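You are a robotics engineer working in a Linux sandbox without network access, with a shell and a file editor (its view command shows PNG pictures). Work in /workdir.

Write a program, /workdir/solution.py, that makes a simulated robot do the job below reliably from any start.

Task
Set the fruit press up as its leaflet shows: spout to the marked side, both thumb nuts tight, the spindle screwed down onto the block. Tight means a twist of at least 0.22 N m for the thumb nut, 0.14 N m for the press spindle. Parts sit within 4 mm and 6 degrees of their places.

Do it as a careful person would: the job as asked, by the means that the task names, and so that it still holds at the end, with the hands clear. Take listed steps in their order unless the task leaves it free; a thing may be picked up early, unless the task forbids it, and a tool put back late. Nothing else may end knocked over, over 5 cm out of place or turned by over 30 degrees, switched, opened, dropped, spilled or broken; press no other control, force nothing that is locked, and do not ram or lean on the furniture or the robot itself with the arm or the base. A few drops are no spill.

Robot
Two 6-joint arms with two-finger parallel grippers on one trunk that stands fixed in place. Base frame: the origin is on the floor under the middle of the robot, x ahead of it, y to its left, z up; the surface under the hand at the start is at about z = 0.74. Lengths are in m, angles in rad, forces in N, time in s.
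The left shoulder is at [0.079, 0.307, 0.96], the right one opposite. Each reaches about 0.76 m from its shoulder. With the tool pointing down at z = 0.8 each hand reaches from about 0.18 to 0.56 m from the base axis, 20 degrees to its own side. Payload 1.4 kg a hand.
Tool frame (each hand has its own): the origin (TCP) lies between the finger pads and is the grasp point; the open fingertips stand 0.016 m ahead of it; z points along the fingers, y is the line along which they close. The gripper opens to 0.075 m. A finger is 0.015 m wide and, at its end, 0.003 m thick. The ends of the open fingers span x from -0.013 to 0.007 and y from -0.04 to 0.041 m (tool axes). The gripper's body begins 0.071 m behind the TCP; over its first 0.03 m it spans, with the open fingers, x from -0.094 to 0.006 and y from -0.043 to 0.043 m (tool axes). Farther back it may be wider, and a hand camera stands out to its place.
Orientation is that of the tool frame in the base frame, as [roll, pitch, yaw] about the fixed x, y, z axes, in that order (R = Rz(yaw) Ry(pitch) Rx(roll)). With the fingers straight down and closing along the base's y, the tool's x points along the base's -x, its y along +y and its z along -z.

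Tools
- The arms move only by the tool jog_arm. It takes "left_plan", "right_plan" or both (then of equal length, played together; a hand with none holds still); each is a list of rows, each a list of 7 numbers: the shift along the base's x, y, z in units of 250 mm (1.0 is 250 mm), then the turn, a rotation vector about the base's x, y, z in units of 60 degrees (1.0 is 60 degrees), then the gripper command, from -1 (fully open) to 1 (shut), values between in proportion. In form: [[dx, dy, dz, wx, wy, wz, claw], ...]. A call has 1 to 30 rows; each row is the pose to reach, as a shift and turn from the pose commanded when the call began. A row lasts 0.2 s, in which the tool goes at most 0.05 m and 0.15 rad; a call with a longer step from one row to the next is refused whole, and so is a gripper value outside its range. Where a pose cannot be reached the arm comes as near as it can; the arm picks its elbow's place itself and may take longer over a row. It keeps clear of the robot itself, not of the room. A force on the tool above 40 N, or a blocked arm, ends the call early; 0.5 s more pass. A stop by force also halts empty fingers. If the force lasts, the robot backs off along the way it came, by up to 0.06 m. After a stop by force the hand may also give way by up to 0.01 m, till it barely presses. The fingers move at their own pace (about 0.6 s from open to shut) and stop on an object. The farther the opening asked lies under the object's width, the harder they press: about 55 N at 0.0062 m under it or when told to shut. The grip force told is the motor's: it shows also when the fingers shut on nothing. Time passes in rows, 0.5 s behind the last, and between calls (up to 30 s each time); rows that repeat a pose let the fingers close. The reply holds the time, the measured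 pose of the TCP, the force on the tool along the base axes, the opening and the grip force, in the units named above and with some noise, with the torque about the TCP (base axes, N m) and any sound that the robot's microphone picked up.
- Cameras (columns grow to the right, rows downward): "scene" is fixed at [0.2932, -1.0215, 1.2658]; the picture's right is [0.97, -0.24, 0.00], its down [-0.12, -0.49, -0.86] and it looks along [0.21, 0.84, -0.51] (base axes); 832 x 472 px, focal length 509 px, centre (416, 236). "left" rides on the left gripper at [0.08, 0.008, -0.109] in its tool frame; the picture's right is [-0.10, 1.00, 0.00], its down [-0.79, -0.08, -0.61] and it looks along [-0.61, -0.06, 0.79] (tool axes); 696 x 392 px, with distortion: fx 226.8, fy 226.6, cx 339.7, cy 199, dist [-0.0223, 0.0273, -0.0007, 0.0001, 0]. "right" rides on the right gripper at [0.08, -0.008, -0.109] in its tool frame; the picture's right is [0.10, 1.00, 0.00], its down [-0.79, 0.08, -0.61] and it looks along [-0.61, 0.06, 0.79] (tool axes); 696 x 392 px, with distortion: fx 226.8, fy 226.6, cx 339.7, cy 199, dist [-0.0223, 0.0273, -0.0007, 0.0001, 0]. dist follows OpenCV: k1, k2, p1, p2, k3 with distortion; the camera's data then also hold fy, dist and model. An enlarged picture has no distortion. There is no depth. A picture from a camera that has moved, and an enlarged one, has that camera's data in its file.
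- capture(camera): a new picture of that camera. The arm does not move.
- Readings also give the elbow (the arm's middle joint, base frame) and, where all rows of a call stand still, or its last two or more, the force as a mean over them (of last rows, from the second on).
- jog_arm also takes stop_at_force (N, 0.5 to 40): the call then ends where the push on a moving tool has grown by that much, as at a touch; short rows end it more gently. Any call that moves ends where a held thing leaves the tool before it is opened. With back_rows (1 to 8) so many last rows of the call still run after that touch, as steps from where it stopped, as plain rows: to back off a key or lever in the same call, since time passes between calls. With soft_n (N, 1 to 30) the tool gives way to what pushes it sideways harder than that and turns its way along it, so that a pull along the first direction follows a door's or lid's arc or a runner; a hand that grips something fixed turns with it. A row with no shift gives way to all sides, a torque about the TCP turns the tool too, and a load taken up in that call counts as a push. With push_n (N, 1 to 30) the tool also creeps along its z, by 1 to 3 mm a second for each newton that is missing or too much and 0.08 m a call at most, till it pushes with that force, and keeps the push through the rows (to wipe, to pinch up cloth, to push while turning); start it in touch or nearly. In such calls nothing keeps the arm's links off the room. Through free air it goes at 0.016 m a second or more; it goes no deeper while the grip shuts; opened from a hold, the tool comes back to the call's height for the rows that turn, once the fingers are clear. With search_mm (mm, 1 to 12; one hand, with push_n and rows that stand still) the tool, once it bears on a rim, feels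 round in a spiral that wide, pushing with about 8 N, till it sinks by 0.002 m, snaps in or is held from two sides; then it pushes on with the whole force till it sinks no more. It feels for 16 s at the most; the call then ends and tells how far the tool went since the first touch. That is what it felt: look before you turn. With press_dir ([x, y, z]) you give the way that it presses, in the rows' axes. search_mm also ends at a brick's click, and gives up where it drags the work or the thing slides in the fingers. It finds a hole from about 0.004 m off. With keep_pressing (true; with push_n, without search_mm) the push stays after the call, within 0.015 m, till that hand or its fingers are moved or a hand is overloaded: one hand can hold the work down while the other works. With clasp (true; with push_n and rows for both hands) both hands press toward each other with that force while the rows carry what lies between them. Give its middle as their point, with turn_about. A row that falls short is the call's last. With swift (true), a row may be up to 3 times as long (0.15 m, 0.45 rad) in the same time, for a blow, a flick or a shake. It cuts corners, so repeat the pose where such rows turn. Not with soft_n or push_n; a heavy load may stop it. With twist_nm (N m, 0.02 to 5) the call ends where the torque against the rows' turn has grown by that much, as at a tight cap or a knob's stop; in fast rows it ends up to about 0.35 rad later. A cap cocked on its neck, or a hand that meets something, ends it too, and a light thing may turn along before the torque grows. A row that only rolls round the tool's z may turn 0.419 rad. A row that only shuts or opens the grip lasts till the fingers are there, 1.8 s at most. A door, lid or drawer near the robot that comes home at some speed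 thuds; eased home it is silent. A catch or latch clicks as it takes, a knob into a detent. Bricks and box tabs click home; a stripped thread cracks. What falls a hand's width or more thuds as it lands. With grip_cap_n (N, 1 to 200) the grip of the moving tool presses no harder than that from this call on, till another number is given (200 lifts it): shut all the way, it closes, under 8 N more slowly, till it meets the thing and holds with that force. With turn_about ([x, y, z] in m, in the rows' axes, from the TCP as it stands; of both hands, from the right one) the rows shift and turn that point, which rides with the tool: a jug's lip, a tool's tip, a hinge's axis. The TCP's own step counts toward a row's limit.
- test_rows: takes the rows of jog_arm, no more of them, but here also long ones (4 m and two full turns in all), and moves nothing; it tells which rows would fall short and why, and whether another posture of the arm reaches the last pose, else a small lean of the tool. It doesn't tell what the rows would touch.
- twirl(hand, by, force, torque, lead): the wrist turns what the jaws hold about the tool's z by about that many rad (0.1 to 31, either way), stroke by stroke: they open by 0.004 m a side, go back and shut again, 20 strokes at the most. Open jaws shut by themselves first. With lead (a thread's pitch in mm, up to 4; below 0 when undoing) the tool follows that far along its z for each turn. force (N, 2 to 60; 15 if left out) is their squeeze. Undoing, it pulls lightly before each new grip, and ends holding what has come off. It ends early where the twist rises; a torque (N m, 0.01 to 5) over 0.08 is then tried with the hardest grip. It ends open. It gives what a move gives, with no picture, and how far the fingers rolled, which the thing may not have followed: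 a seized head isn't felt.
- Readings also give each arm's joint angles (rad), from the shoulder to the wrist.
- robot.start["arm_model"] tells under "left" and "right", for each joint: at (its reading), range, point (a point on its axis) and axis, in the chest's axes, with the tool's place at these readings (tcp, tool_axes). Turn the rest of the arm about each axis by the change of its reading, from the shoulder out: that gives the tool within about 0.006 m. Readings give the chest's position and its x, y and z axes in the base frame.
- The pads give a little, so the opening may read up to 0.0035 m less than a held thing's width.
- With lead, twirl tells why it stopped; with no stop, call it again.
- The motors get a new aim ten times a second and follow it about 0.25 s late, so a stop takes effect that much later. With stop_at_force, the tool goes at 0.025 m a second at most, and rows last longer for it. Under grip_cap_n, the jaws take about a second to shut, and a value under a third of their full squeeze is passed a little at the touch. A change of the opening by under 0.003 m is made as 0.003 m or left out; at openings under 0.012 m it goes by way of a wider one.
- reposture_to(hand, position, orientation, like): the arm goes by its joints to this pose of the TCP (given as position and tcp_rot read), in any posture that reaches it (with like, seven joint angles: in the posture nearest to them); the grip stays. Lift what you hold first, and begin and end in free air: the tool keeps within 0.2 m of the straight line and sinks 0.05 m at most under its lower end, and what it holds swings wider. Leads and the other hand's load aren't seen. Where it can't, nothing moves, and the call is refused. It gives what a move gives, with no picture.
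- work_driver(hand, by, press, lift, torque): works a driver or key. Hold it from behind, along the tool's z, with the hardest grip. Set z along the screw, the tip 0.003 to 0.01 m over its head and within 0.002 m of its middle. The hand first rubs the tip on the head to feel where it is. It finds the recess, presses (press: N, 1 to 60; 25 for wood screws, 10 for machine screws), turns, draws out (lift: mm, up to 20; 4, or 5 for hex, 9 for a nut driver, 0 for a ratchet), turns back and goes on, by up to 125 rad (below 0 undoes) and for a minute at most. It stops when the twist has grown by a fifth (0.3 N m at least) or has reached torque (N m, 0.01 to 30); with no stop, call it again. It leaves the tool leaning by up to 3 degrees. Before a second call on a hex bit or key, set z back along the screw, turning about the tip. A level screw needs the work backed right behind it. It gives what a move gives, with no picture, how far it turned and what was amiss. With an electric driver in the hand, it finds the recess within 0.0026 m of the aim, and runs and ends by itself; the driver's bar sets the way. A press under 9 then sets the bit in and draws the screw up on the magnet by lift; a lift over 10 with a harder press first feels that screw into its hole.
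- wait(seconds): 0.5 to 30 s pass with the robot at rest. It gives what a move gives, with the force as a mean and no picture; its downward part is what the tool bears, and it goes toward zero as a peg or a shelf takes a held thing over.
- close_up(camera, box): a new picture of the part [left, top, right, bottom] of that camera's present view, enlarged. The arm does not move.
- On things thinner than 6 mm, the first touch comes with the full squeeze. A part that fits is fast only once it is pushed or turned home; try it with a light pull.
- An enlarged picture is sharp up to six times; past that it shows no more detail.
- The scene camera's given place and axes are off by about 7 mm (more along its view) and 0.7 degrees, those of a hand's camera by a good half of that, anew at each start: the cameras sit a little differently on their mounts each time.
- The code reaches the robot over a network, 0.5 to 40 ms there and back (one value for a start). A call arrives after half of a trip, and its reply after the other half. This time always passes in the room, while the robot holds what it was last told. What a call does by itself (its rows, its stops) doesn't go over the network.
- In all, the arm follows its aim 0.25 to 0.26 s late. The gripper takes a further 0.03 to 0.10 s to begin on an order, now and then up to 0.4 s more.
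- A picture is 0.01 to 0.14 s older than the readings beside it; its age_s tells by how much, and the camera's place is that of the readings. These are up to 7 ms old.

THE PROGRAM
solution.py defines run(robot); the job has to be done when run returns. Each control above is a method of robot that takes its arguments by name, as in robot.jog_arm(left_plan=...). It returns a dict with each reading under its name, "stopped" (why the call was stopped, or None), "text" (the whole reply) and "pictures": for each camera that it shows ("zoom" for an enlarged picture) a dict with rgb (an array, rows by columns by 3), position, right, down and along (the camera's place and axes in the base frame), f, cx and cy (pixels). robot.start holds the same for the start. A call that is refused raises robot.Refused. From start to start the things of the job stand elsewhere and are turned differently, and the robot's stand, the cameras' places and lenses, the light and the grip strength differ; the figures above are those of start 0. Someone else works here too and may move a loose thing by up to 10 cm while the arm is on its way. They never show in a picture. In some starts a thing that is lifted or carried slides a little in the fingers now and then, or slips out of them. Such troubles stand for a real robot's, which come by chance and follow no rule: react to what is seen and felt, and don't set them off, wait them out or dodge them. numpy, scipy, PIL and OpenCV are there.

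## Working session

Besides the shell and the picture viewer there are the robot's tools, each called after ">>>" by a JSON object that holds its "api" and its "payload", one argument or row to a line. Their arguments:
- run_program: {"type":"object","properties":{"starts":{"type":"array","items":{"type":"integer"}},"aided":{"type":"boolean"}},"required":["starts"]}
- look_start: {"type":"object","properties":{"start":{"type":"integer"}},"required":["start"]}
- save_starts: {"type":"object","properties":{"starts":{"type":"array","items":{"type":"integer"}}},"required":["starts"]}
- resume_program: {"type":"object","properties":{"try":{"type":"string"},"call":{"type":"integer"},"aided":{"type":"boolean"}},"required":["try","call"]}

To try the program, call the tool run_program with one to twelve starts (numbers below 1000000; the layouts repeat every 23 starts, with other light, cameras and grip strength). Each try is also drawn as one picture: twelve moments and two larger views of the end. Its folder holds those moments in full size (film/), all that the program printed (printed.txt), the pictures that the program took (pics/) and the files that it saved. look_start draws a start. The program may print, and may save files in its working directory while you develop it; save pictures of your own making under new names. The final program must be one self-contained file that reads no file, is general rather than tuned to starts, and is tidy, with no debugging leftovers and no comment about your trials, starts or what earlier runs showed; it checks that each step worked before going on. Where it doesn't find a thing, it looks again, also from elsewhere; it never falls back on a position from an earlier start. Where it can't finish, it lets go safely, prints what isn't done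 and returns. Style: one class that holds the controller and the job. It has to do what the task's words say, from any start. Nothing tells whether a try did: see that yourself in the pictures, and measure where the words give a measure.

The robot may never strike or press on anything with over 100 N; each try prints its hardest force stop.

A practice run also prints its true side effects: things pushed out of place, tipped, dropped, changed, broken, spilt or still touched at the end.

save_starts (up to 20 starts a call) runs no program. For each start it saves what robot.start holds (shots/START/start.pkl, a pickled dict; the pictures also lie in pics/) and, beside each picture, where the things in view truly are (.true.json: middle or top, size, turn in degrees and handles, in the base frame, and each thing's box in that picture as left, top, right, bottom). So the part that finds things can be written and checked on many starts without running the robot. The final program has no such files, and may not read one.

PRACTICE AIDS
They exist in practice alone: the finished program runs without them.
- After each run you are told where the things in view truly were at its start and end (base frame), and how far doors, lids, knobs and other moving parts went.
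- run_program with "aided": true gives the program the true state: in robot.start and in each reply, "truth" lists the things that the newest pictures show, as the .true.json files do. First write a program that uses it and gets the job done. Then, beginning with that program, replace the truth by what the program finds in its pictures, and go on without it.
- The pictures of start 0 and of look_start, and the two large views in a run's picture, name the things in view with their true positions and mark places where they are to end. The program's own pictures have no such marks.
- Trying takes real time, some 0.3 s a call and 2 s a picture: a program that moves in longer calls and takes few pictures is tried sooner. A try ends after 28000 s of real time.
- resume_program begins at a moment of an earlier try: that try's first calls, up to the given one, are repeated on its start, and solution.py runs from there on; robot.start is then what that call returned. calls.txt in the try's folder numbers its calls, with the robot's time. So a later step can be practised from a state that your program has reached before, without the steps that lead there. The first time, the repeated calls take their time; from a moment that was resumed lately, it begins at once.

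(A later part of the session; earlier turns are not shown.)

View /workdir/runs/002_start0/pics/001_zoom.png

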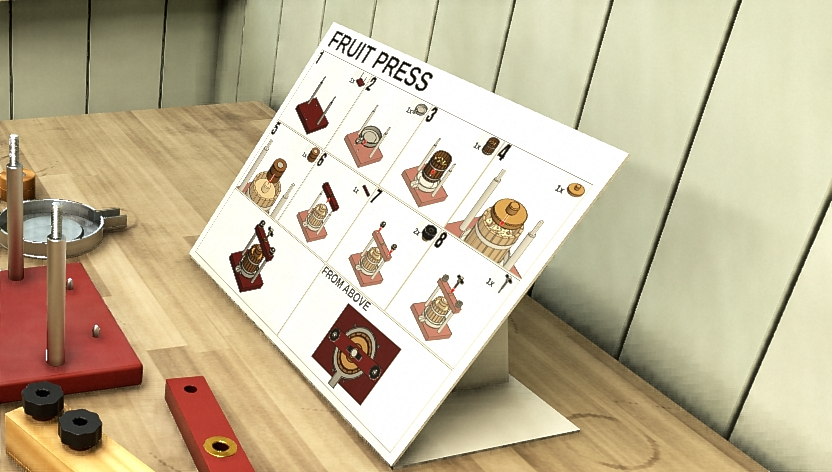

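View /workdir/runs/002_start0/pics/002_zoom.png

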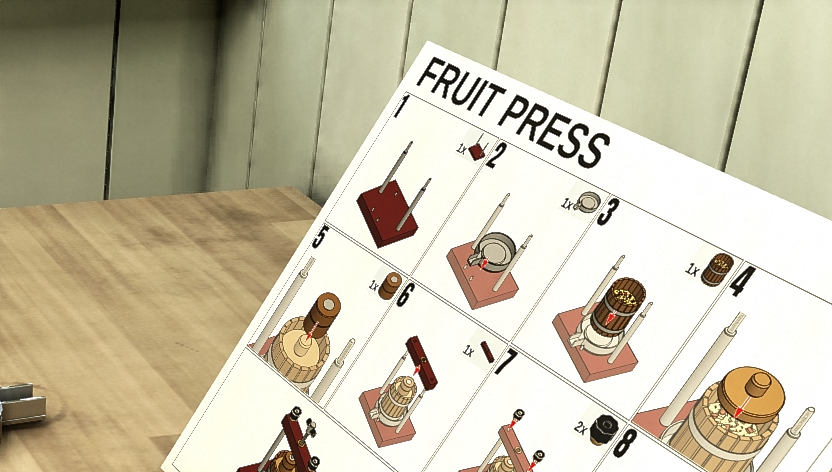

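View /workdir/runs/002_start0/pics/003_zoom.png

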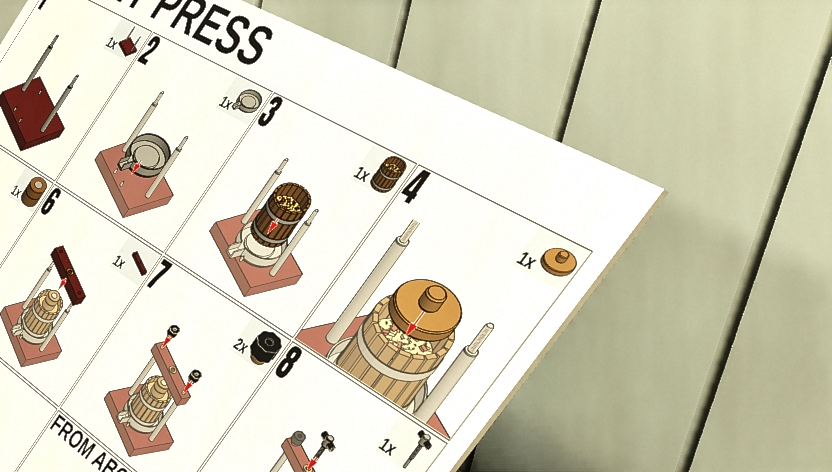

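View /workdir/runs/002_start0/pics/004_zoom.png

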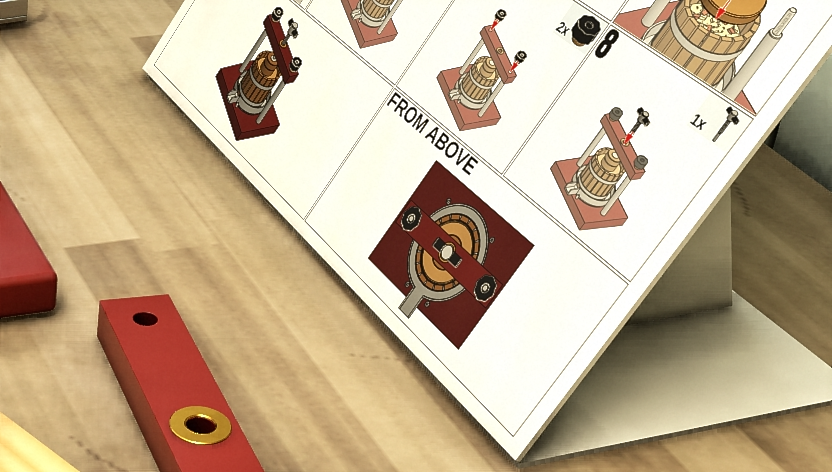

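View /workdir/runs/002_start0/pics/005_zoom.png

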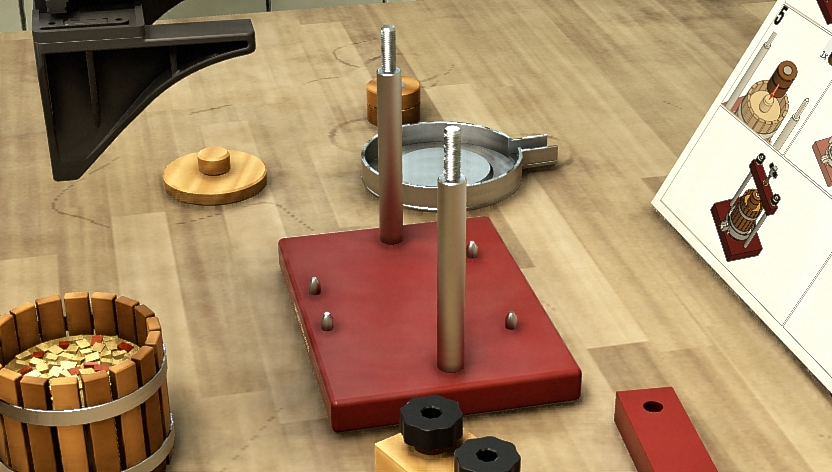

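View /workdir/runs/002_start0/pics/006_zoom.png

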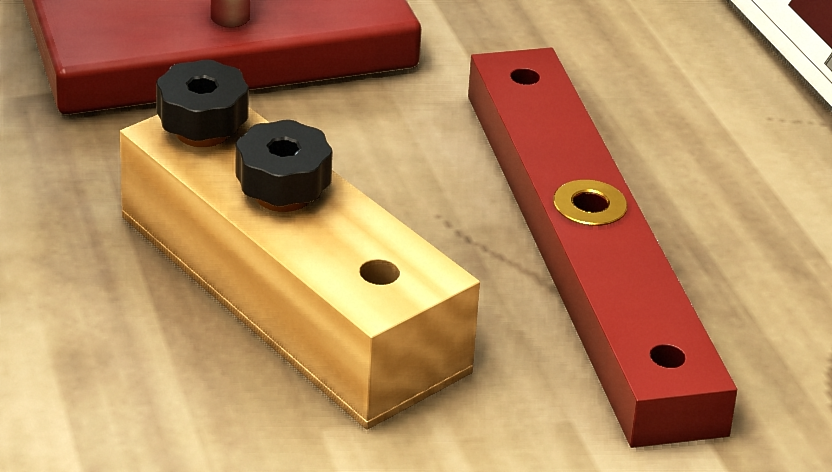

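View /workdir/runs/002_start0/film.png

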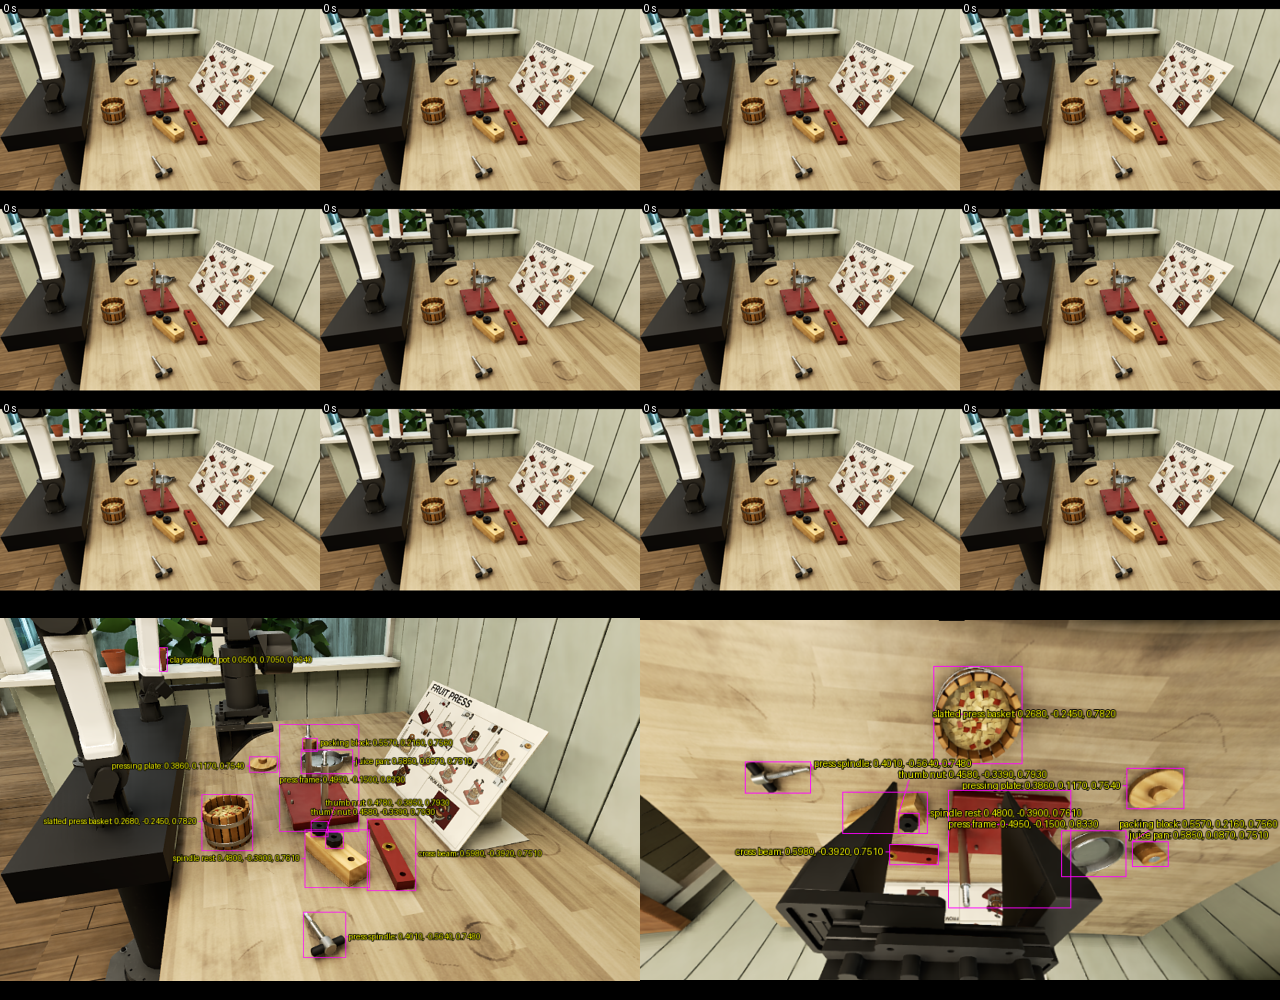

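```bash
cd /workdir; cat > /tmp/a.py <<'E'
import json,glob,pickle,numpy as np
from PIL import Image
for s in range(20):
    T={}
    for c in ['scene','right','left']:
        for i,t in enumerate(json.load(open(f'shots/{s}/pics/000_{c}.true.json'))['things']):
            T[(t['name'],tuple(t['centre']))]=t
    d=pickle.load(open(f'shots/{s}/start.pkl','rb'))
    print('== start',s, d['left_position'], d['right_position'], d['chest position'], np.round(d['pictures']['scene']['position'],3), d['pictures']['scene']['f'], d['pictures']['right']['f'])
    for k,t in sorted(T.items()):
        if 'pot' in k[0]: continue
        print('   ',k[0].ljust(22),t['centre'],t['size'],t['yaw'],t['tilt'],t['foot_top_z'], {a:b for a,b in t.items() if a not in ('name','centre','size','yaw','tilt','foot_top_z','box')})
E
python3 /tmp/a.py
```

```text
== start 0 [0.2983, 0.4012, 0.966] [0.2814, -0.2761, 0.9691] [0.0001, 0.0001, 0.96] [ 0.293 -1.022  1.266] 509.3 226.8
    cross beam             [0.598, -0.392, 0.751] [0.216, 0.036, 0.022] 86.0 0 [0.74, 0.762] {}
    juice pan              [0.585, 0.087, 0.751] [0.132, 0.164, 0.022] 95.0 0 [0.74, 0.762] {}
    packing block          [0.557, 0.216, 0.756] [0.048, 0.047, 0.032] -173.0 0 [0.74, 0.772] {}
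    press frame            [0.495, -0.15, 0.833] [0.224, 0.16, 0.187] -90.0 0 [0.74, 0.927] {}
    press spindle          [0.401, -0.564, 0.748] [0.058, 0.021, 0.096] 15.0 85 [0.734, 0.763] {}
    pressing plate         [0.386, 0.117, 0.754] [0.084, 0.082, 0.028] 71.0 0 [0.74, 0.768] {}
    slatted press basket   [0.268, -0.245, 0.782] [0.105, 0.102, 0.085] 64.0 0 [0.74, 0.825] {}
    spindle rest           [0.48, -0.39, 0.761] [0.15, 0.05, 0.042] -67.0 0 [0.74, 0.782] {}
    thumb nut              [0.458, -0.339, 0.793] [0.034, 0.034, 0.022] -67.0 0 [0.782, 0.804] {}
    thumb nut              [0.478, -0.385, 0.793] [0.034, 0.034, 0.022] -67.0 0 [0.782, 0.804] {}
== start 1 [0.2596, 0.0901, 1.004] [0.2856, -0.1735, 0.9907] [-0.0001, 0.0002, 0.96] [ 0.216 -0.969  1.177] 602.0 226.8
    cross beam             [0.659, -0.235, 0.751] [0.216, 0.036, 0.022] -84.0 0 [0.74, 0.762] {}
    juice pan              [0.594, 0.182, 0.751] [0.132, 0.164, 0.022] -115.0 0 [0.74, 0.762] {}
    packing block          [0.257, 0.062, 0.756] [0.048, 0.047, 0.032] 93.0 0 [0.74, 0.772] {}
    press frame            [0.495, -0.1, 0.833] [0.224, 0.16, 0.187] -90.0 0 [0.74, 0.927] {}
    press spindle          [0.467, -0.442, 0.748] [0.058, 0.021, 0.096] 36.0 85 [0.734, 0.763] {}
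    pressing plate         [0.391, 0.279, 0.754] [0.084, 0.082, 0.028] -104.0 0 [0.74, 0.768] {}
    slatted press basket   [0.315, -0.275, 0.782] [0.105, 0.102, 0.085] -157.0 0 [0.74, 0.825] {}
    spindle rest           [0.346, -0.442, 0.761] [0.15, 0.05, 0.042] -74.0 0 [0.74, 0.782] {}
    thumb nut              [0.331, -0.389, 0.793] [0.034, 0.034, 0.022] -74.0 0 [0.782, 0.804] {}
    thumb nut              [0.345, -0.437, 0.793] [0.034, 0.034, 0.022] -74.0 0 [0.782, 0.804] {}
== start 2 [0.2577, 0.092, 1.0184] [0.2545, -0.4725, 0.9679] [0.0001, 0.0001, 0.9599] [-0.003 -0.96   1.197] 515.5 226.8
    cross beam             [0.309, -0.531, 0.751] [0.216, 0.036, 0.022] -163.0 0 [0.74, 0.762] {}
    juice pan              [0.582, 0.252, 0.751] [0.132, 0.164, 0.022] 44.0 0 [0.74, 0.762] {}
    packing block          [0.344, 0.115, 0.756] [0.048, 0.047, 0.032] 156.0 0 [0.74, 0.772] {}
    press frame            [0.495, 0.0, 0.833] [0.224, 0.16, 0.187] -90.0 0 [0.74, 0.927] {}
    press spindle          [0.493, -0.414, 0.748] [0.058, 0.021, 0.096] 34.0 85 [0.734, 0.763] {}
    pressing plate         [0.505, 0.474, 0.754] [0.084, 0.082, 0.028] -31.0 0 [0.74, 0.768] {}
    slatted press basket   [0.541, -0.216, 0.782] [0.105, 0.102, 0.085] 11.0 0 [0.74, 0.825] {}
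    spindle rest           [0.369, -0.324, 0.761] [0.15, 0.05, 0.042] -83.0 0 [0.74, 0.782] {}
    thumb nut              [0.362, -0.27, 0.793] [0.034, 0.034, 0.022] -83.0 0 [0.782, 0.804] {}
    thumb nut              [0.368, -0.319, 0.793] [0.034, 0.034, 0.022] -83.0 0 [0.782, 0.804] {}
== start 3 [0.337, 0.2042, 0.9694] [0.3074, -0.131, 0.9695] [-0.0001, -0.0, 0.96] [ 0.092 -1.19   1.208] 648.4 226.8
    cross beam             [0.603, -0.337, 0.751] [0.216, 0.036, 0.022] 173.0 0 [0.74, 0.762] {}
    juice pan              [0.295, 0.297, 0.751] [0.132, 0.164, 0.022] 125.0 0 [0.74, 0.762] {}
    packing block          [0.704, 0.29, 0.756] [0.048, 0.047, 0.032] 38.0 0 [0.74, 0.772] {}
    press frame            [0.495, 0.05, 0.833] [0.224, 0.16, 0.187] -90.0 0 [0.74, 0.927] {}
    press spindle          [0.252, -0.03, 0.748] [0.058, 0.021, 0.096] -115.0 85 [0.734, 0.763] {}
    pressing plate         [0.453, 0.484, 0.754] [0.084, 0.082, 0.028] -131.0 0 [0.74, 0.768] {}
    slatted press basket   [0.572, -0.16, 0.782] [0.105, 0.102, 0.085] -126.0 0 [0.74, 0.825] {}
    spindle rest           [0.36, -0.306, 0.761] [0.15, 0.05, 0.042] -75.0 0 [0.74, 0.782] {}
    thumb nut              [0.346, -0.253, 0.793] [0.034, 0.034, 0.022] -75.0 0 [0.782, 0.804] {}
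    thumb nut              [0.359, -0.302, 0.793] [0.034, 0.034, 0.022] -75.0 0 [0.782, 0.804] {}
== start 4 [0.2884, 0.4189, 0.9667] [0.3433, -0.194, 0.9693] [0.0001, -0.0001, 0.9602] [-0.035 -0.886  1.069] 648.4 226.8
    cross beam             [0.621, -0.428, 0.751] [0.216, 0.036, 0.022] 65.0 0 [0.74, 0.762] {}
    juice pan              [0.544, 0.128, 0.751] [0.132, 0.164, 0.022] -102.0 0 [0.74, 0.762] {}
    packing block          [0.389, 0.068, 0.756] [0.048, 0.047, 0.032] 151.0 0 [0.74, 0.772] {}
    press frame            [0.495, -0.1, 0.833] [0.224, 0.16, 0.187] -90.0 0 [0.74, 0.927] {}
    press spindle          [0.344, -0.46, 0.748] [0.058, 0.021, 0.096] 156.0 85 [0.734, 0.763] {}
    pressing plate         [0.465, 0.358, 0.754] [0.084, 0.082, 0.028] 38.0 0 [0.74, 0.768] {}
    slatted press basket   [0.403, -0.308, 0.782] [0.105, 0.102, 0.085] -73.0 0 [0.74, 0.825] {}
    spindle rest           [0.49, -0.489, 0.761] [0.15, 0.05, 0.042] -87.0 0 [0.74, 0.782] {}
    thumb nut              [0.488, -0.434, 0.793] [0.034, 0.034, 0.022] -87.0 0 [0.782, 0.804] {}
    thumb nut              [0.49, -0.484, 0.793] [0.034, 0.034, 0.022] -87.0 0 [0.782, 0.804] {}
== start 5 [0.0838, 0.5618, 1.0078] [0.2725, 0.0217, 0.9688] [0.0001, 0.0, 0.9599] [ 0.919 -0.463  1.11 ] 648.4 226.8
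    cross beam             [0.603, 0.385, 0.751] [0.216, 0.036, 0.022] 147.0 0 [0.74, 0.762] {}
    juice pan              [0.222, 0.685, 0.751] [0.132, 0.164, 0.022] 42.0 0 [0.74, 0.762] {}
    packing block          [0.152, 0.592, 0.756] [0.048, 0.047, 0.032] 120.0 0 [0.74, 0.772] {}
    press frame            [0.385, 0.385, 0.833] [0.224, 0.16, 0.187] -45.0 0 [0.74, 0.927] {}
    press spindle          [0.533, 0.195, 0.748] [0.058, 0.021, 0.096] -118.0 85 [0.734, 0.763] {}
    pressing plate         [0.053, 0.5, 0.754] [0.084, 0.082, 0.028] 89.0 0 [0.74, 0.768] {}
    slatted press basket   [0.743, 0.173, 0.782] [0.105, 0.102, 0.085] -141.0 0 [0.74, 0.825] {}
    spindle rest           [0.504, 0.025, 0.761] [0.15, 0.05, 0.042] -70.0 0 [0.74, 0.782] {}
    thumb nut              [0.486, 0.077, 0.793] [0.034, 0.034, 0.022] -70.0 0 [0.782, 0.804] {}
    thumb nut              [0.503, 0.03, 0.793] [0.034, 0.034, 0.022] -70.0 0 [0.782, 0.804] {}
== start 6 [0.2734, 0.0129, 0.97] [0.2058, -0.5167, 0.9696] [0.0, 0.0, 0.9601] [-0.042 -0.972  1.064] 648.4 226.8
    cross beam             [0.53, -0.468, 0.751] [0.216, 0.036, 0.022] 92.0 0 [0.74, 0.762] {}
    juice pan              [0.504, 0.068, 0.751] [0.132, 0.164, 0.022] -95.0 0 [0.74, 0.762] {}
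    packing block          [0.475, 0.192, 0.756] [0.048, 0.047, 0.032] 83.0 0 [0.74, 0.772] {}
    press frame            [0.495, -0.15, 0.833] [0.224, 0.16, 0.187] -90.0 0 [0.74, 0.927] {}
    press spindle          [0.758, -0.42, 0.748] [0.058, 0.021, 0.096] -47.0 85 [0.734, 0.763] {}
    pressing plate         [0.318, 0.24, 0.754] [0.084, 0.082, 0.028] 2.0 0 [0.74, 0.768] {}
    slatted press basket   [0.252, -0.273, 0.782] [0.105, 0.102, 0.085] -149.0 0 [0.74, 0.825] {}
    spindle rest           [0.462, -0.412, 0.761] [0.15, 0.05, 0.042] -89.0 0 [0.74, 0.782] {}
    thumb nut              [0.461, -0.357, 0.793] [0.034, 0.034, 0.022] -89.0 0 [0.782, 0.804] {}
    thumb nut              [0.462, -0.407, 0.793] [0.034, 0.034, 0.022] -89.0 0 [0.782, 0.804] {}
== start 7 [0.2685, 0.0457, 0.9696] [0.2826, -0.1789, 1.0031] [-0.0001, 0.0001, 0.9599] [-0.036 -0.826  1.265] 591.0 226.8
    cross beam             [0.314, -0.312, 0.751] [0.216, 0.036, 0.022] 67.0 0 [0.74, 0.762] {}
    juice pan              [0.347, 0.274, 0.751] [0.132, 0.164, 0.022] -144.0 0 [0.74, 0.762] {}
    packing block          [0.548, 0.255, 0.756] [0.048, 0.047, 0.032] -6.0 0 [0.74, 0.772] {}
    press frame            [0.495, -0.05, 0.833] [0.224, 0.16, 0.187] -90.0 0 [0.74, 0.927] {}
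    press spindle          [0.495, -0.304, 0.748] [0.058, 0.021, 0.096] -4.0 85 [0.734, 0.763] {}
    pressing plate         [0.654, 0.144, 0.754] [0.084, 0.082, 0.028] 164.0 0 [0.74, 0.768] {}
    slatted press basket   [0.636, -0.26, 0.782] [0.105, 0.102, 0.085] -4.0 0 [0.74, 0.825] {}
    spindle rest           [0.427, -0.46, 0.761] [0.15, 0.05, 0.042] -99.0 0 [0.74, 0.782] {}
    thumb nut              [0.428, -0.455, 0.793] [0.034, 0.034, 0.022] -99.0 0 [0.782, 0.804] {}
    thumb nut              [0.436, -0.406, 0.793] [0.034, 0.034, 0.022] -99.0 0 [0.782, 0.804] {}
== start 8 [0.3134, 0.3578, 0.9671] [0.1696, -0.5409, 0.9688] [0.0, 0.0, 0.9601] [ 0.189 -1.087  1.151] 621.4 226.8
    cross beam             [0.552, -0.547, 0.751] [0.216, 0.036, 0.022] 93.0 0 [0.74, 0.762] {}
    juice pan              [0.475, 0.018, 0.751] [0.132, 0.164, 0.022] -35.0 0 [0.74, 0.762] {}
    packing block          [0.624, -0.11, 0.756] [0.048, 0.047, 0.032] 50.0 0 [0.74, 0.772] {}
    press spindle          [0.43, -0.423, 0.748] [0.058, 0.021, 0.096] -124.0 85 [0.734, 0.763] {}
    pressing plate         [0.477, 0.22, 0.754] [0.084, 0.082, 0.028] -2.0 0 [0.74, 0.768] {}
    slatted press basket   [0.297, -0.26, 0.782] [0.105, 0.102, 0.085] 83.0 0 [0.74, 0.825] {}
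    spindle rest           [0.457, -0.67, 0.761] [0.15, 0.05, 0.042] -88.0 0 [0.74, 0.782] {}
    thumb nut              [0.455, -0.615, 0.793] [0.034, 0.034, 0.022] -88.0 0 [0.782, 0.804] {}
    thumb nut              [0.457, -0.665, 0.793] [0.034, 0.034, 0.022] -88.0 0 [0.782, 0.804] {}
== start 9 [0.2707, 0.0398, 0.9713] [0.218, -0.5097, 0.9685] [0.0001, 0.0001, 0.9602] [-0.17   0.646  1.264] 648.4 226.8
    cross beam             [0.564, -0.457, 0.751] [0.216, 0.036, 0.022] -55.0 0 [0.74, 0.762] {}
    juice pan              [0.295, 0.127, 0.751] [0.132, 0.164, 0.022] -79.0 0 [0.74, 0.762] {}
    packing block          [0.447, 0.06, 0.756] [0.048, 0.047, 0.032] 72.0 0 [0.74, 0.772] {}
    press frame            [0.495, -0.15, 0.833] [0.224, 0.16, 0.187] -90.0 0 [0.74, 0.927] {}
    press spindle          [0.543, -0.681, 0.748] [0.058, 0.021, 0.096] 115.0 85 [0.734, 0.763] {}
    pressing plate         [0.53, 0.309, 0.754] [0.084, 0.082, 0.028] 117.0 0 [0.74, 0.768] {}
    slatted press basket   [0.25, -0.23, 0.782] [0.105, 0.102, 0.085] -106.0 0 [0.74, 0.825] {}
    spindle rest           [0.402, -0.409, 0.761] [0.15, 0.05, 0.042] -60.0 0 [0.74, 0.782] {}
    thumb nut              [0.374, -0.361, 0.793] [0.034, 0.034, 0.022] -60.0 0 [0.782, 0.804] {}
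    thumb nut              [0.399, -0.404, 0.793] [0.034, 0.034, 0.022] -60.0 0 [0.782, 0.804] {}
== start 10 [0.2717, 0.0131, 0.9954] [0.3172, -0.2356, 0.9697] [-0.0, -0.0, 0.96] [-0.246 -1.632  1.469] 648.4 226.8
    cross beam             [0.582, -0.466, 0.751] [0.216, 0.036, 0.022] -112.0 0 [0.74, 0.762] {}
    juice pan              [0.541, 0.076, 0.751] [0.132, 0.164, 0.022] 2.0 0 [0.74, 0.762] {}
    packing block          [0.378, 0.053, 0.756] [0.048, 0.047, 0.032] 78.0 0 [0.74, 0.772] {}
    press frame            [0.495, -0.15, 0.833] [0.224, 0.16, 0.187] -90.0 0 [0.74, 0.927] {}
    press spindle          [0.372, -0.601, 0.748] [0.058, 0.021, 0.096] 82.0 85 [0.734, 0.763] {}
    pressing plate         [0.474, 0.251, 0.754] [0.084, 0.082, 0.028] 99.0 0 [0.74, 0.768] {}
    slatted press basket   [0.276, -0.263, 0.782] [0.105, 0.102, 0.085] 148.0 0 [0.74, 0.825] {}
    spindle rest           [0.398, -0.508, 0.761] [0.15, 0.05, 0.042] -105.0 0 [0.74, 0.782] {}
    thumb nut              [0.399, -0.503, 0.793] [0.034, 0.034, 0.022] -105.0 0 [0.782, 0.804] {}
    thumb nut              [0.412, -0.455, 0.793] [0.034, 0.034, 0.022] -105.0 0 [0.782, 0.804] {}
== start 11 [0.3032, 0.1368, 1.0162] [0.3143, -0.1128, 0.9696] [0.0, 0.0001, 0.96] [-0.655 -1.224  1.402] 648.4 226.8
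    cross beam             [0.337, -0.287, 0.751] [0.216, 0.036, 0.022] 107.0 0 [0.74, 0.762] {}
    juice pan              [0.382, 0.234, 0.751] [0.132, 0.164, 0.022] -95.0 0 [0.74, 0.762] {}
    packing block          [0.586, 0.307, 0.756] [0.048, 0.047, 0.032] -178.0 0 [0.74, 0.772] {}
    press frame            [0.495, 0.0, 0.833] [0.224, 0.16, 0.187] -90.0 0 [0.74, 0.927] {}
    press spindle          [0.537, -0.377, 0.748] [0.058, 0.021, 0.096] 107.0 85 [0.734, 0.763] {}
    pressing plate         [0.392, 0.401, 0.754] [0.084, 0.082, 0.028] -109.0 0 [0.74, 0.768] {}
    slatted press basket   [0.541, -0.252, 0.782] [0.105, 0.102, 0.085] -94.0 0 [0.74, 0.825] {}
    spindle rest           [0.429, -0.392, 0.761] [0.15, 0.05, 0.042] -88.0 0 [0.74, 0.782] {}
    thumb nut              [0.427, -0.337, 0.793] [0.034, 0.034, 0.022] -88.0 0 [0.782, 0.804] {}
    thumb nut              [0.428, -0.387, 0.793] [0.034, 0.034, 0.022] -88.0 0 [0.782, 0.804] {}
== start 12 [0.2729, 0.0198, 0.9694] [0.3115, -0.3052, 1.0271] [-0.0, -0.0001, 0.96] [-0.026 -1.118  1.286] 630.0 226.8
    cross beam             [0.632, -0.149, 0.751] [0.216, 0.036, 0.022] 97.0 0 [0.74, 0.762] {}
    juice pan              [0.493, -0.011, 0.751] [0.132, 0.164, 0.022] 94.0 0 [0.74, 0.762] {}
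    packing block          [0.311, -0.024, 0.756] [0.048, 0.047, 0.032] 129.0 0 [0.74, 0.772] {}
    press frame            [0.495, -0.25, 0.833] [0.224, 0.16, 0.187] -90.0 0 [0.74, 0.927] {}
    press spindle          [0.555, -0.73, 0.748] [0.058, 0.021, 0.096] -166.0 85 [0.734, 0.763] {}
    pressing plate         [0.334, 0.12, 0.754] [0.084, 0.082, 0.028] 88.0 0 [0.74, 0.768] {}
    slatted press basket   [0.319, -0.383, 0.782] [0.105, 0.102, 0.085] -12.0 0 [0.74, 0.825] {}
    spindle rest           [0.467, -0.523, 0.761] [0.15, 0.05, 0.042] -107.0 0 [0.74, 0.782] {}
    thumb nut              [0.468, -0.518, 0.793] [0.034, 0.034, 0.022] -107.0 0 [0.782, 0.804] {}
    thumb nut              [0.483, -0.47, 0.793] [0.034, 0.034, 0.022] -107.0 0 [0.782, 0.804] {}
== start 13 [0.317, 0.1019, 0.9695] [0.23, -0.5, 0.9683] [-0.0001, 0.0001, 0.9601] [-0.004 -1.296  1.457] 648.4 226.8
    cross beam             [0.618, -0.533, 0.751] [0.216, 0.036, 0.022] -87.0 0 [0.74, 0.762] {}
    juice pan              [0.457, 0.167, 0.751] [0.132, 0.164, 0.022] -82.0 0 [0.74, 0.762] {}
    packing block          [0.674, 0.124, 0.756] [0.048, 0.047, 0.032] -26.0 0 [0.74, 0.772] {}
    press frame            [0.495, -0.1, 0.833] [0.224, 0.16, 0.187] -90.0 0 [0.74, 0.927] {}
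    press spindle          [0.506, -0.329, 0.748] [0.058, 0.021, 0.096] 82.0 85 [0.734, 0.763] {}
    pressing plate         [0.453, 0.353, 0.754] [0.084, 0.082, 0.028] 28.0 0 [0.74, 0.768] {}
    slatted press basket   [0.616, -0.316, 0.782] [0.105, 0.102, 0.085] -14.0 0 [0.74, 0.825] {}
    spindle rest           [0.392, -0.352, 0.761] [0.15, 0.05, 0.042] -71.0 0 [0.74, 0.782] {}
    thumb nut              [0.374, -0.3, 0.793] [0.034, 0.034, 0.022] -71.0 0 [0.782, 0.804] {}
    thumb nut              [0.391, -0.347, 0.793] [0.034, 0.034, 0.022] -71.0 0 [0.782, 0.804] {}
== start 14 [0.315, 0.1085, 0.9697] [0.3011, -0.1421, 0.9693] [0.0002, -0.0001, 0.9601] [-0.063 -0.822  1.226] 648.4 226.8
    cross beam             [0.578, -0.302, 0.751] [0.216, 0.036, 0.022] 115.0 0 [0.74, 0.762] {}
    juice pan              [0.48, 0.215, 0.751] [0.132, 0.164, 0.022] 20.0 0 [0.74, 0.762] {}
    packing block          [0.669, 0.071, 0.756] [0.048, 0.047, 0.032] 76.0 0 [0.74, 0.772] {}
    press frame            [0.495, -0.05, 0.833] [0.224, 0.16, 0.187] -90.0 0 [0.74, 0.927] {}
    press spindle          [0.587, -0.495, 0.748] [0.058, 0.021, 0.096] 163.0 85 [0.734, 0.763] {}
    pressing plate         [0.401, 0.387, 0.754] [0.084, 0.082, 0.028] -93.0 0 [0.74, 0.768] {}
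    slatted press basket   [0.246, -0.236, 0.782] [0.105, 0.102, 0.085] -101.0 0 [0.74, 0.825] {}
    spindle rest           [0.384, -0.409, 0.761] [0.15, 0.05, 0.042] -84.0 0 [0.74, 0.782] {}
    thumb nut              [0.378, -0.355, 0.793] [0.034, 0.034, 0.022] -84.0 0 [0.782, 0.804] {}
    thumb nut              [0.383, -0.404, 0.793] [0.034, 0.034, 0.022] -84.0 0 [0.782, 0.804] {}
== start 15 [0.2673, 0.0533, 0.999] [0.3042, -0.2505, 0.9693] [-0.0, 0.0001, 0.9599] [ 0.124 -1.031  1.194] 648.4 226.8
    cross beam             [0.657, -0.474, 0.751] [0.216, 0.036, 0.022] -92.0 0 [0.74, 0.762] {}
    juice pan              [0.502, 0.141, 0.751] [0.132, 0.164, 0.022] 3.0 0 [0.74, 0.762] {}
    packing block          [0.633, 0.206, 0.756] [0.048, 0.047, 0.032] 161.0 0 [0.74, 0.772] {}
    press frame            [0.495, -0.1, 0.833] [0.224, 0.16, 0.187] -90.0 0 [0.74, 0.927] {}
    press spindle          [0.519, -0.539, 0.748] [0.058, 0.021, 0.096] 147.0 85 [0.734, 0.763] {}
    pressing plate         [0.349, 0.236, 0.754] [0.084, 0.082, 0.028] -162.0 0 [0.74, 0.768] {}
    slatted press basket   [0.287, -0.231, 0.782] [0.105, 0.102, 0.085] -172.0 0 [0.74, 0.825] {}
    spindle rest           [0.396, -0.45, 0.761] [0.15, 0.05, 0.042] -63.0 0 [0.74, 0.782] {}
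    thumb nut              [0.371, -0.401, 0.793] [0.034, 0.034, 0.022] -63.0 0 [0.782, 0.804] {}
    thumb nut              [0.394, -0.446, 0.793] [0.034, 0.034, 0.022] -63.0 0 [0.782, 0.804] {}
== start 16 [0.3147, 0.1079, 0.9696] [0.3452, -0.1936, 0.9693] [-0.0001, 0.0001, 0.96] [-0.384 -1.424  1.446] 648.4 226.8
    cross beam             [0.642, -0.358, 0.751] [0.216, 0.036, 0.022] -4.0 0 [0.74, 0.762] {}
    juice pan              [0.425, 0.205, 0.751] [0.132, 0.164, 0.022] -89.0 0 [0.74, 0.762] {}
    packing block          [0.511, 0.434, 0.756] [0.048, 0.047, 0.032] 114.0 0 [0.74, 0.772] {}
    press frame            [0.495, 0.0, 0.833] [0.224, 0.16, 0.187] -90.0 0 [0.74, 0.927] {}
    press spindle          [0.604, -0.18, 0.748] [0.058, 0.021, 0.096] -180.0 85 [0.734, 0.763] {}
    pressing plate         [0.282, 0.375, 0.754] [0.084, 0.082, 0.028] -29.0 0 [0.74, 0.768] {}
    slatted press basket   [0.495, -0.198, 0.782] [0.105, 0.102, 0.085] -85.0 0 [0.74, 0.825] {}
    spindle rest           [0.348, -0.331, 0.761] [0.15, 0.05, 0.042] -108.0 0 [0.74, 0.782] {}
    thumb nut              [0.349, -0.327, 0.793] [0.034, 0.034, 0.022] -108.0 0 [0.782, 0.804] {}
    thumb nut              [0.365, -0.279, 0.793] [0.034, 0.034, 0.022] -108.0 0 [0.782, 0.804] {}
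== start 17 [0.2573, 0.0939, 1.0083] [0.241, -0.4916, 0.9686] [-0.0, -0.0001, 0.96] [ 0.407 -0.964  1.225] 556.0 226.8
    cross beam             [0.648, -0.385, 0.751] [0.216, 0.036, 0.022] -99.0 0 [0.74, 0.762] {}
    juice pan              [0.466, 0.184, 0.751] [0.132, 0.164, 0.022] -69.0 0 [0.74, 0.762] {}
    packing block          [0.611, 0.34, 0.756] [0.048, 0.047, 0.032] -110.0 0 [0.74, 0.772] {}
    press frame            [0.545, -0.05, 0.833] [0.224, 0.16, 0.187] -90.0 0 [0.74, 0.927] {}
    press spindle          [0.565, -0.443, 0.748] [0.058, 0.021, 0.096] -33.0 85 [0.734, 0.763] {}
    pressing plate         [0.359, 0.359, 0.754] [0.084, 0.082, 0.028] -123.0 0 [0.74, 0.768] {}
    slatted press basket   [0.492, -0.249, 0.782] [0.105, 0.102, 0.085] 173.0 0 [0.74, 0.825] {}
    spindle rest           [0.401, -0.431, 0.761] [0.15, 0.05, 0.042] -115.0 0 [0.74, 0.782] {}
    thumb nut              [0.403, -0.426, 0.793] [0.034, 0.034, 0.022] -115.0 0 [0.782, 0.804] {}
    thumb nut              [0.424, -0.381, 0.793] [0.034, 0.034, 0.022] -115.0 0 [0.782, 0.804] {}
== start 18 [0.2595, 0.0844, 1.0086] [0.2375, -0.4945, 0.9685] [0.0001, -0.0002, 0.96] [ 0.575 -1.031  1.252] 524.0 226.8
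    cross beam             [0.644, -0.367, 0.751] [0.216, 0.036, 0.022] 170.0 0 [0.74, 0.762] {}
    juice pan              [0.56, 0.172, 0.751] [0.132, 0.164, 0.022] -179.0 0 [0.74, 0.762] {}
    packing block          [0.544, 0.298, 0.756] [0.048, 0.047, 0.032] -90.0 0 [0.74, 0.772] {}
    press frame            [0.495, -0.05, 0.833] [0.224, 0.16, 0.187] -90.0 0 [0.74, 0.927] {}
    press spindle          [0.404, -0.559, 0.748] [0.058, 0.021, 0.096] -120.0 85 [0.734, 0.763] {}
    pressing plate         [0.414, 0.285, 0.754] [0.084, 0.082, 0.028] -76.0 0 [0.74, 0.768] {}
    slatted press basket   [0.431, -0.258, 0.782] [0.105, 0.102, 0.085] -102.0 0 [0.74, 0.825] {}
    spindle rest           [0.44, -0.415, 0.761] [0.15, 0.05, 0.042] -84.0 0 [0.74, 0.782] {}
    thumb nut              [0.435, -0.36, 0.793] [0.034, 0.034, 0.022] -84.0 0 [0.782, 0.804] {}
    thumb nut              [0.44, -0.41, 0.793] [0.034, 0.034, 0.022] -84.0 0 [0.782, 0.804] {}
== start 19 [0.2998, 0.1462, 0.9696] [0.2796, -0.4394, 0.9677] [-0.0, -0.0, 0.9601] [-0.534 -1.334  1.189] 648.4 226.8
    cross beam             [0.607, -0.339, 0.751] [0.216, 0.036, 0.022] 122.0 0 [0.74, 0.762] {}
    juice pan              [0.514, 0.3, 0.751] [0.132, 0.164, 0.022] -63.0 0 [0.74, 0.762] {}
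    packing block          [0.355, 0.08, 0.756] [0.048, 0.047, 0.032] 135.0 0 [0.74, 0.772] {}
    press frame            [0.545, 0.05, 0.833] [0.224, 0.16, 0.187] -90.0 0 [0.74, 0.927] {}
    press spindle          [0.32, -0.334, 0.748] [0.058, 0.021, 0.096] 113.0 85 [0.734, 0.763] {}
    pressing plate         [0.5, 0.531, 0.754] [0.084, 0.082, 0.028] -180.0 0 [0.74, 0.768] {}
    slatted press basket   [0.667, -0.15, 0.782] [0.105, 0.102, 0.085] -179.0 0 [0.74, 0.825] {}
    spindle rest           [0.454, -0.241, 0.761] [0.15, 0.05, 0.042] -111.0 0 [0.74, 0.782] {}
    thumb nut              [0.456, -0.236, 0.793] [0.034, 0.034, 0.022] -111.0 0 [0.782, 0.804] {}
    thumb nut              [0.474, -0.19, 0.793] [0.034, 0.034, 0.022] -111.0 0 [0.782, 0.804] {}
```

```bash
cd /workdir; cat > /tmp/b.py <<'E'
import json,glob,pickle,numpy as np
from PIL import Image
for k in range(2):
  M=Image.new('RGB',(832*2,472*5))
  for i in range(10):
    s=k*10+i
    d=pickle.load(open(f'shots/{s}/start.pkl','rb'))
    M.paste(Image.fromarray(d['pictures']['scene']['rgb']),((i%2)*832,(i//2)*472))
  M.save(f'/tmp/m{k}.png')
E
python3 /tmp/b.py
```

```text
(no output)
```

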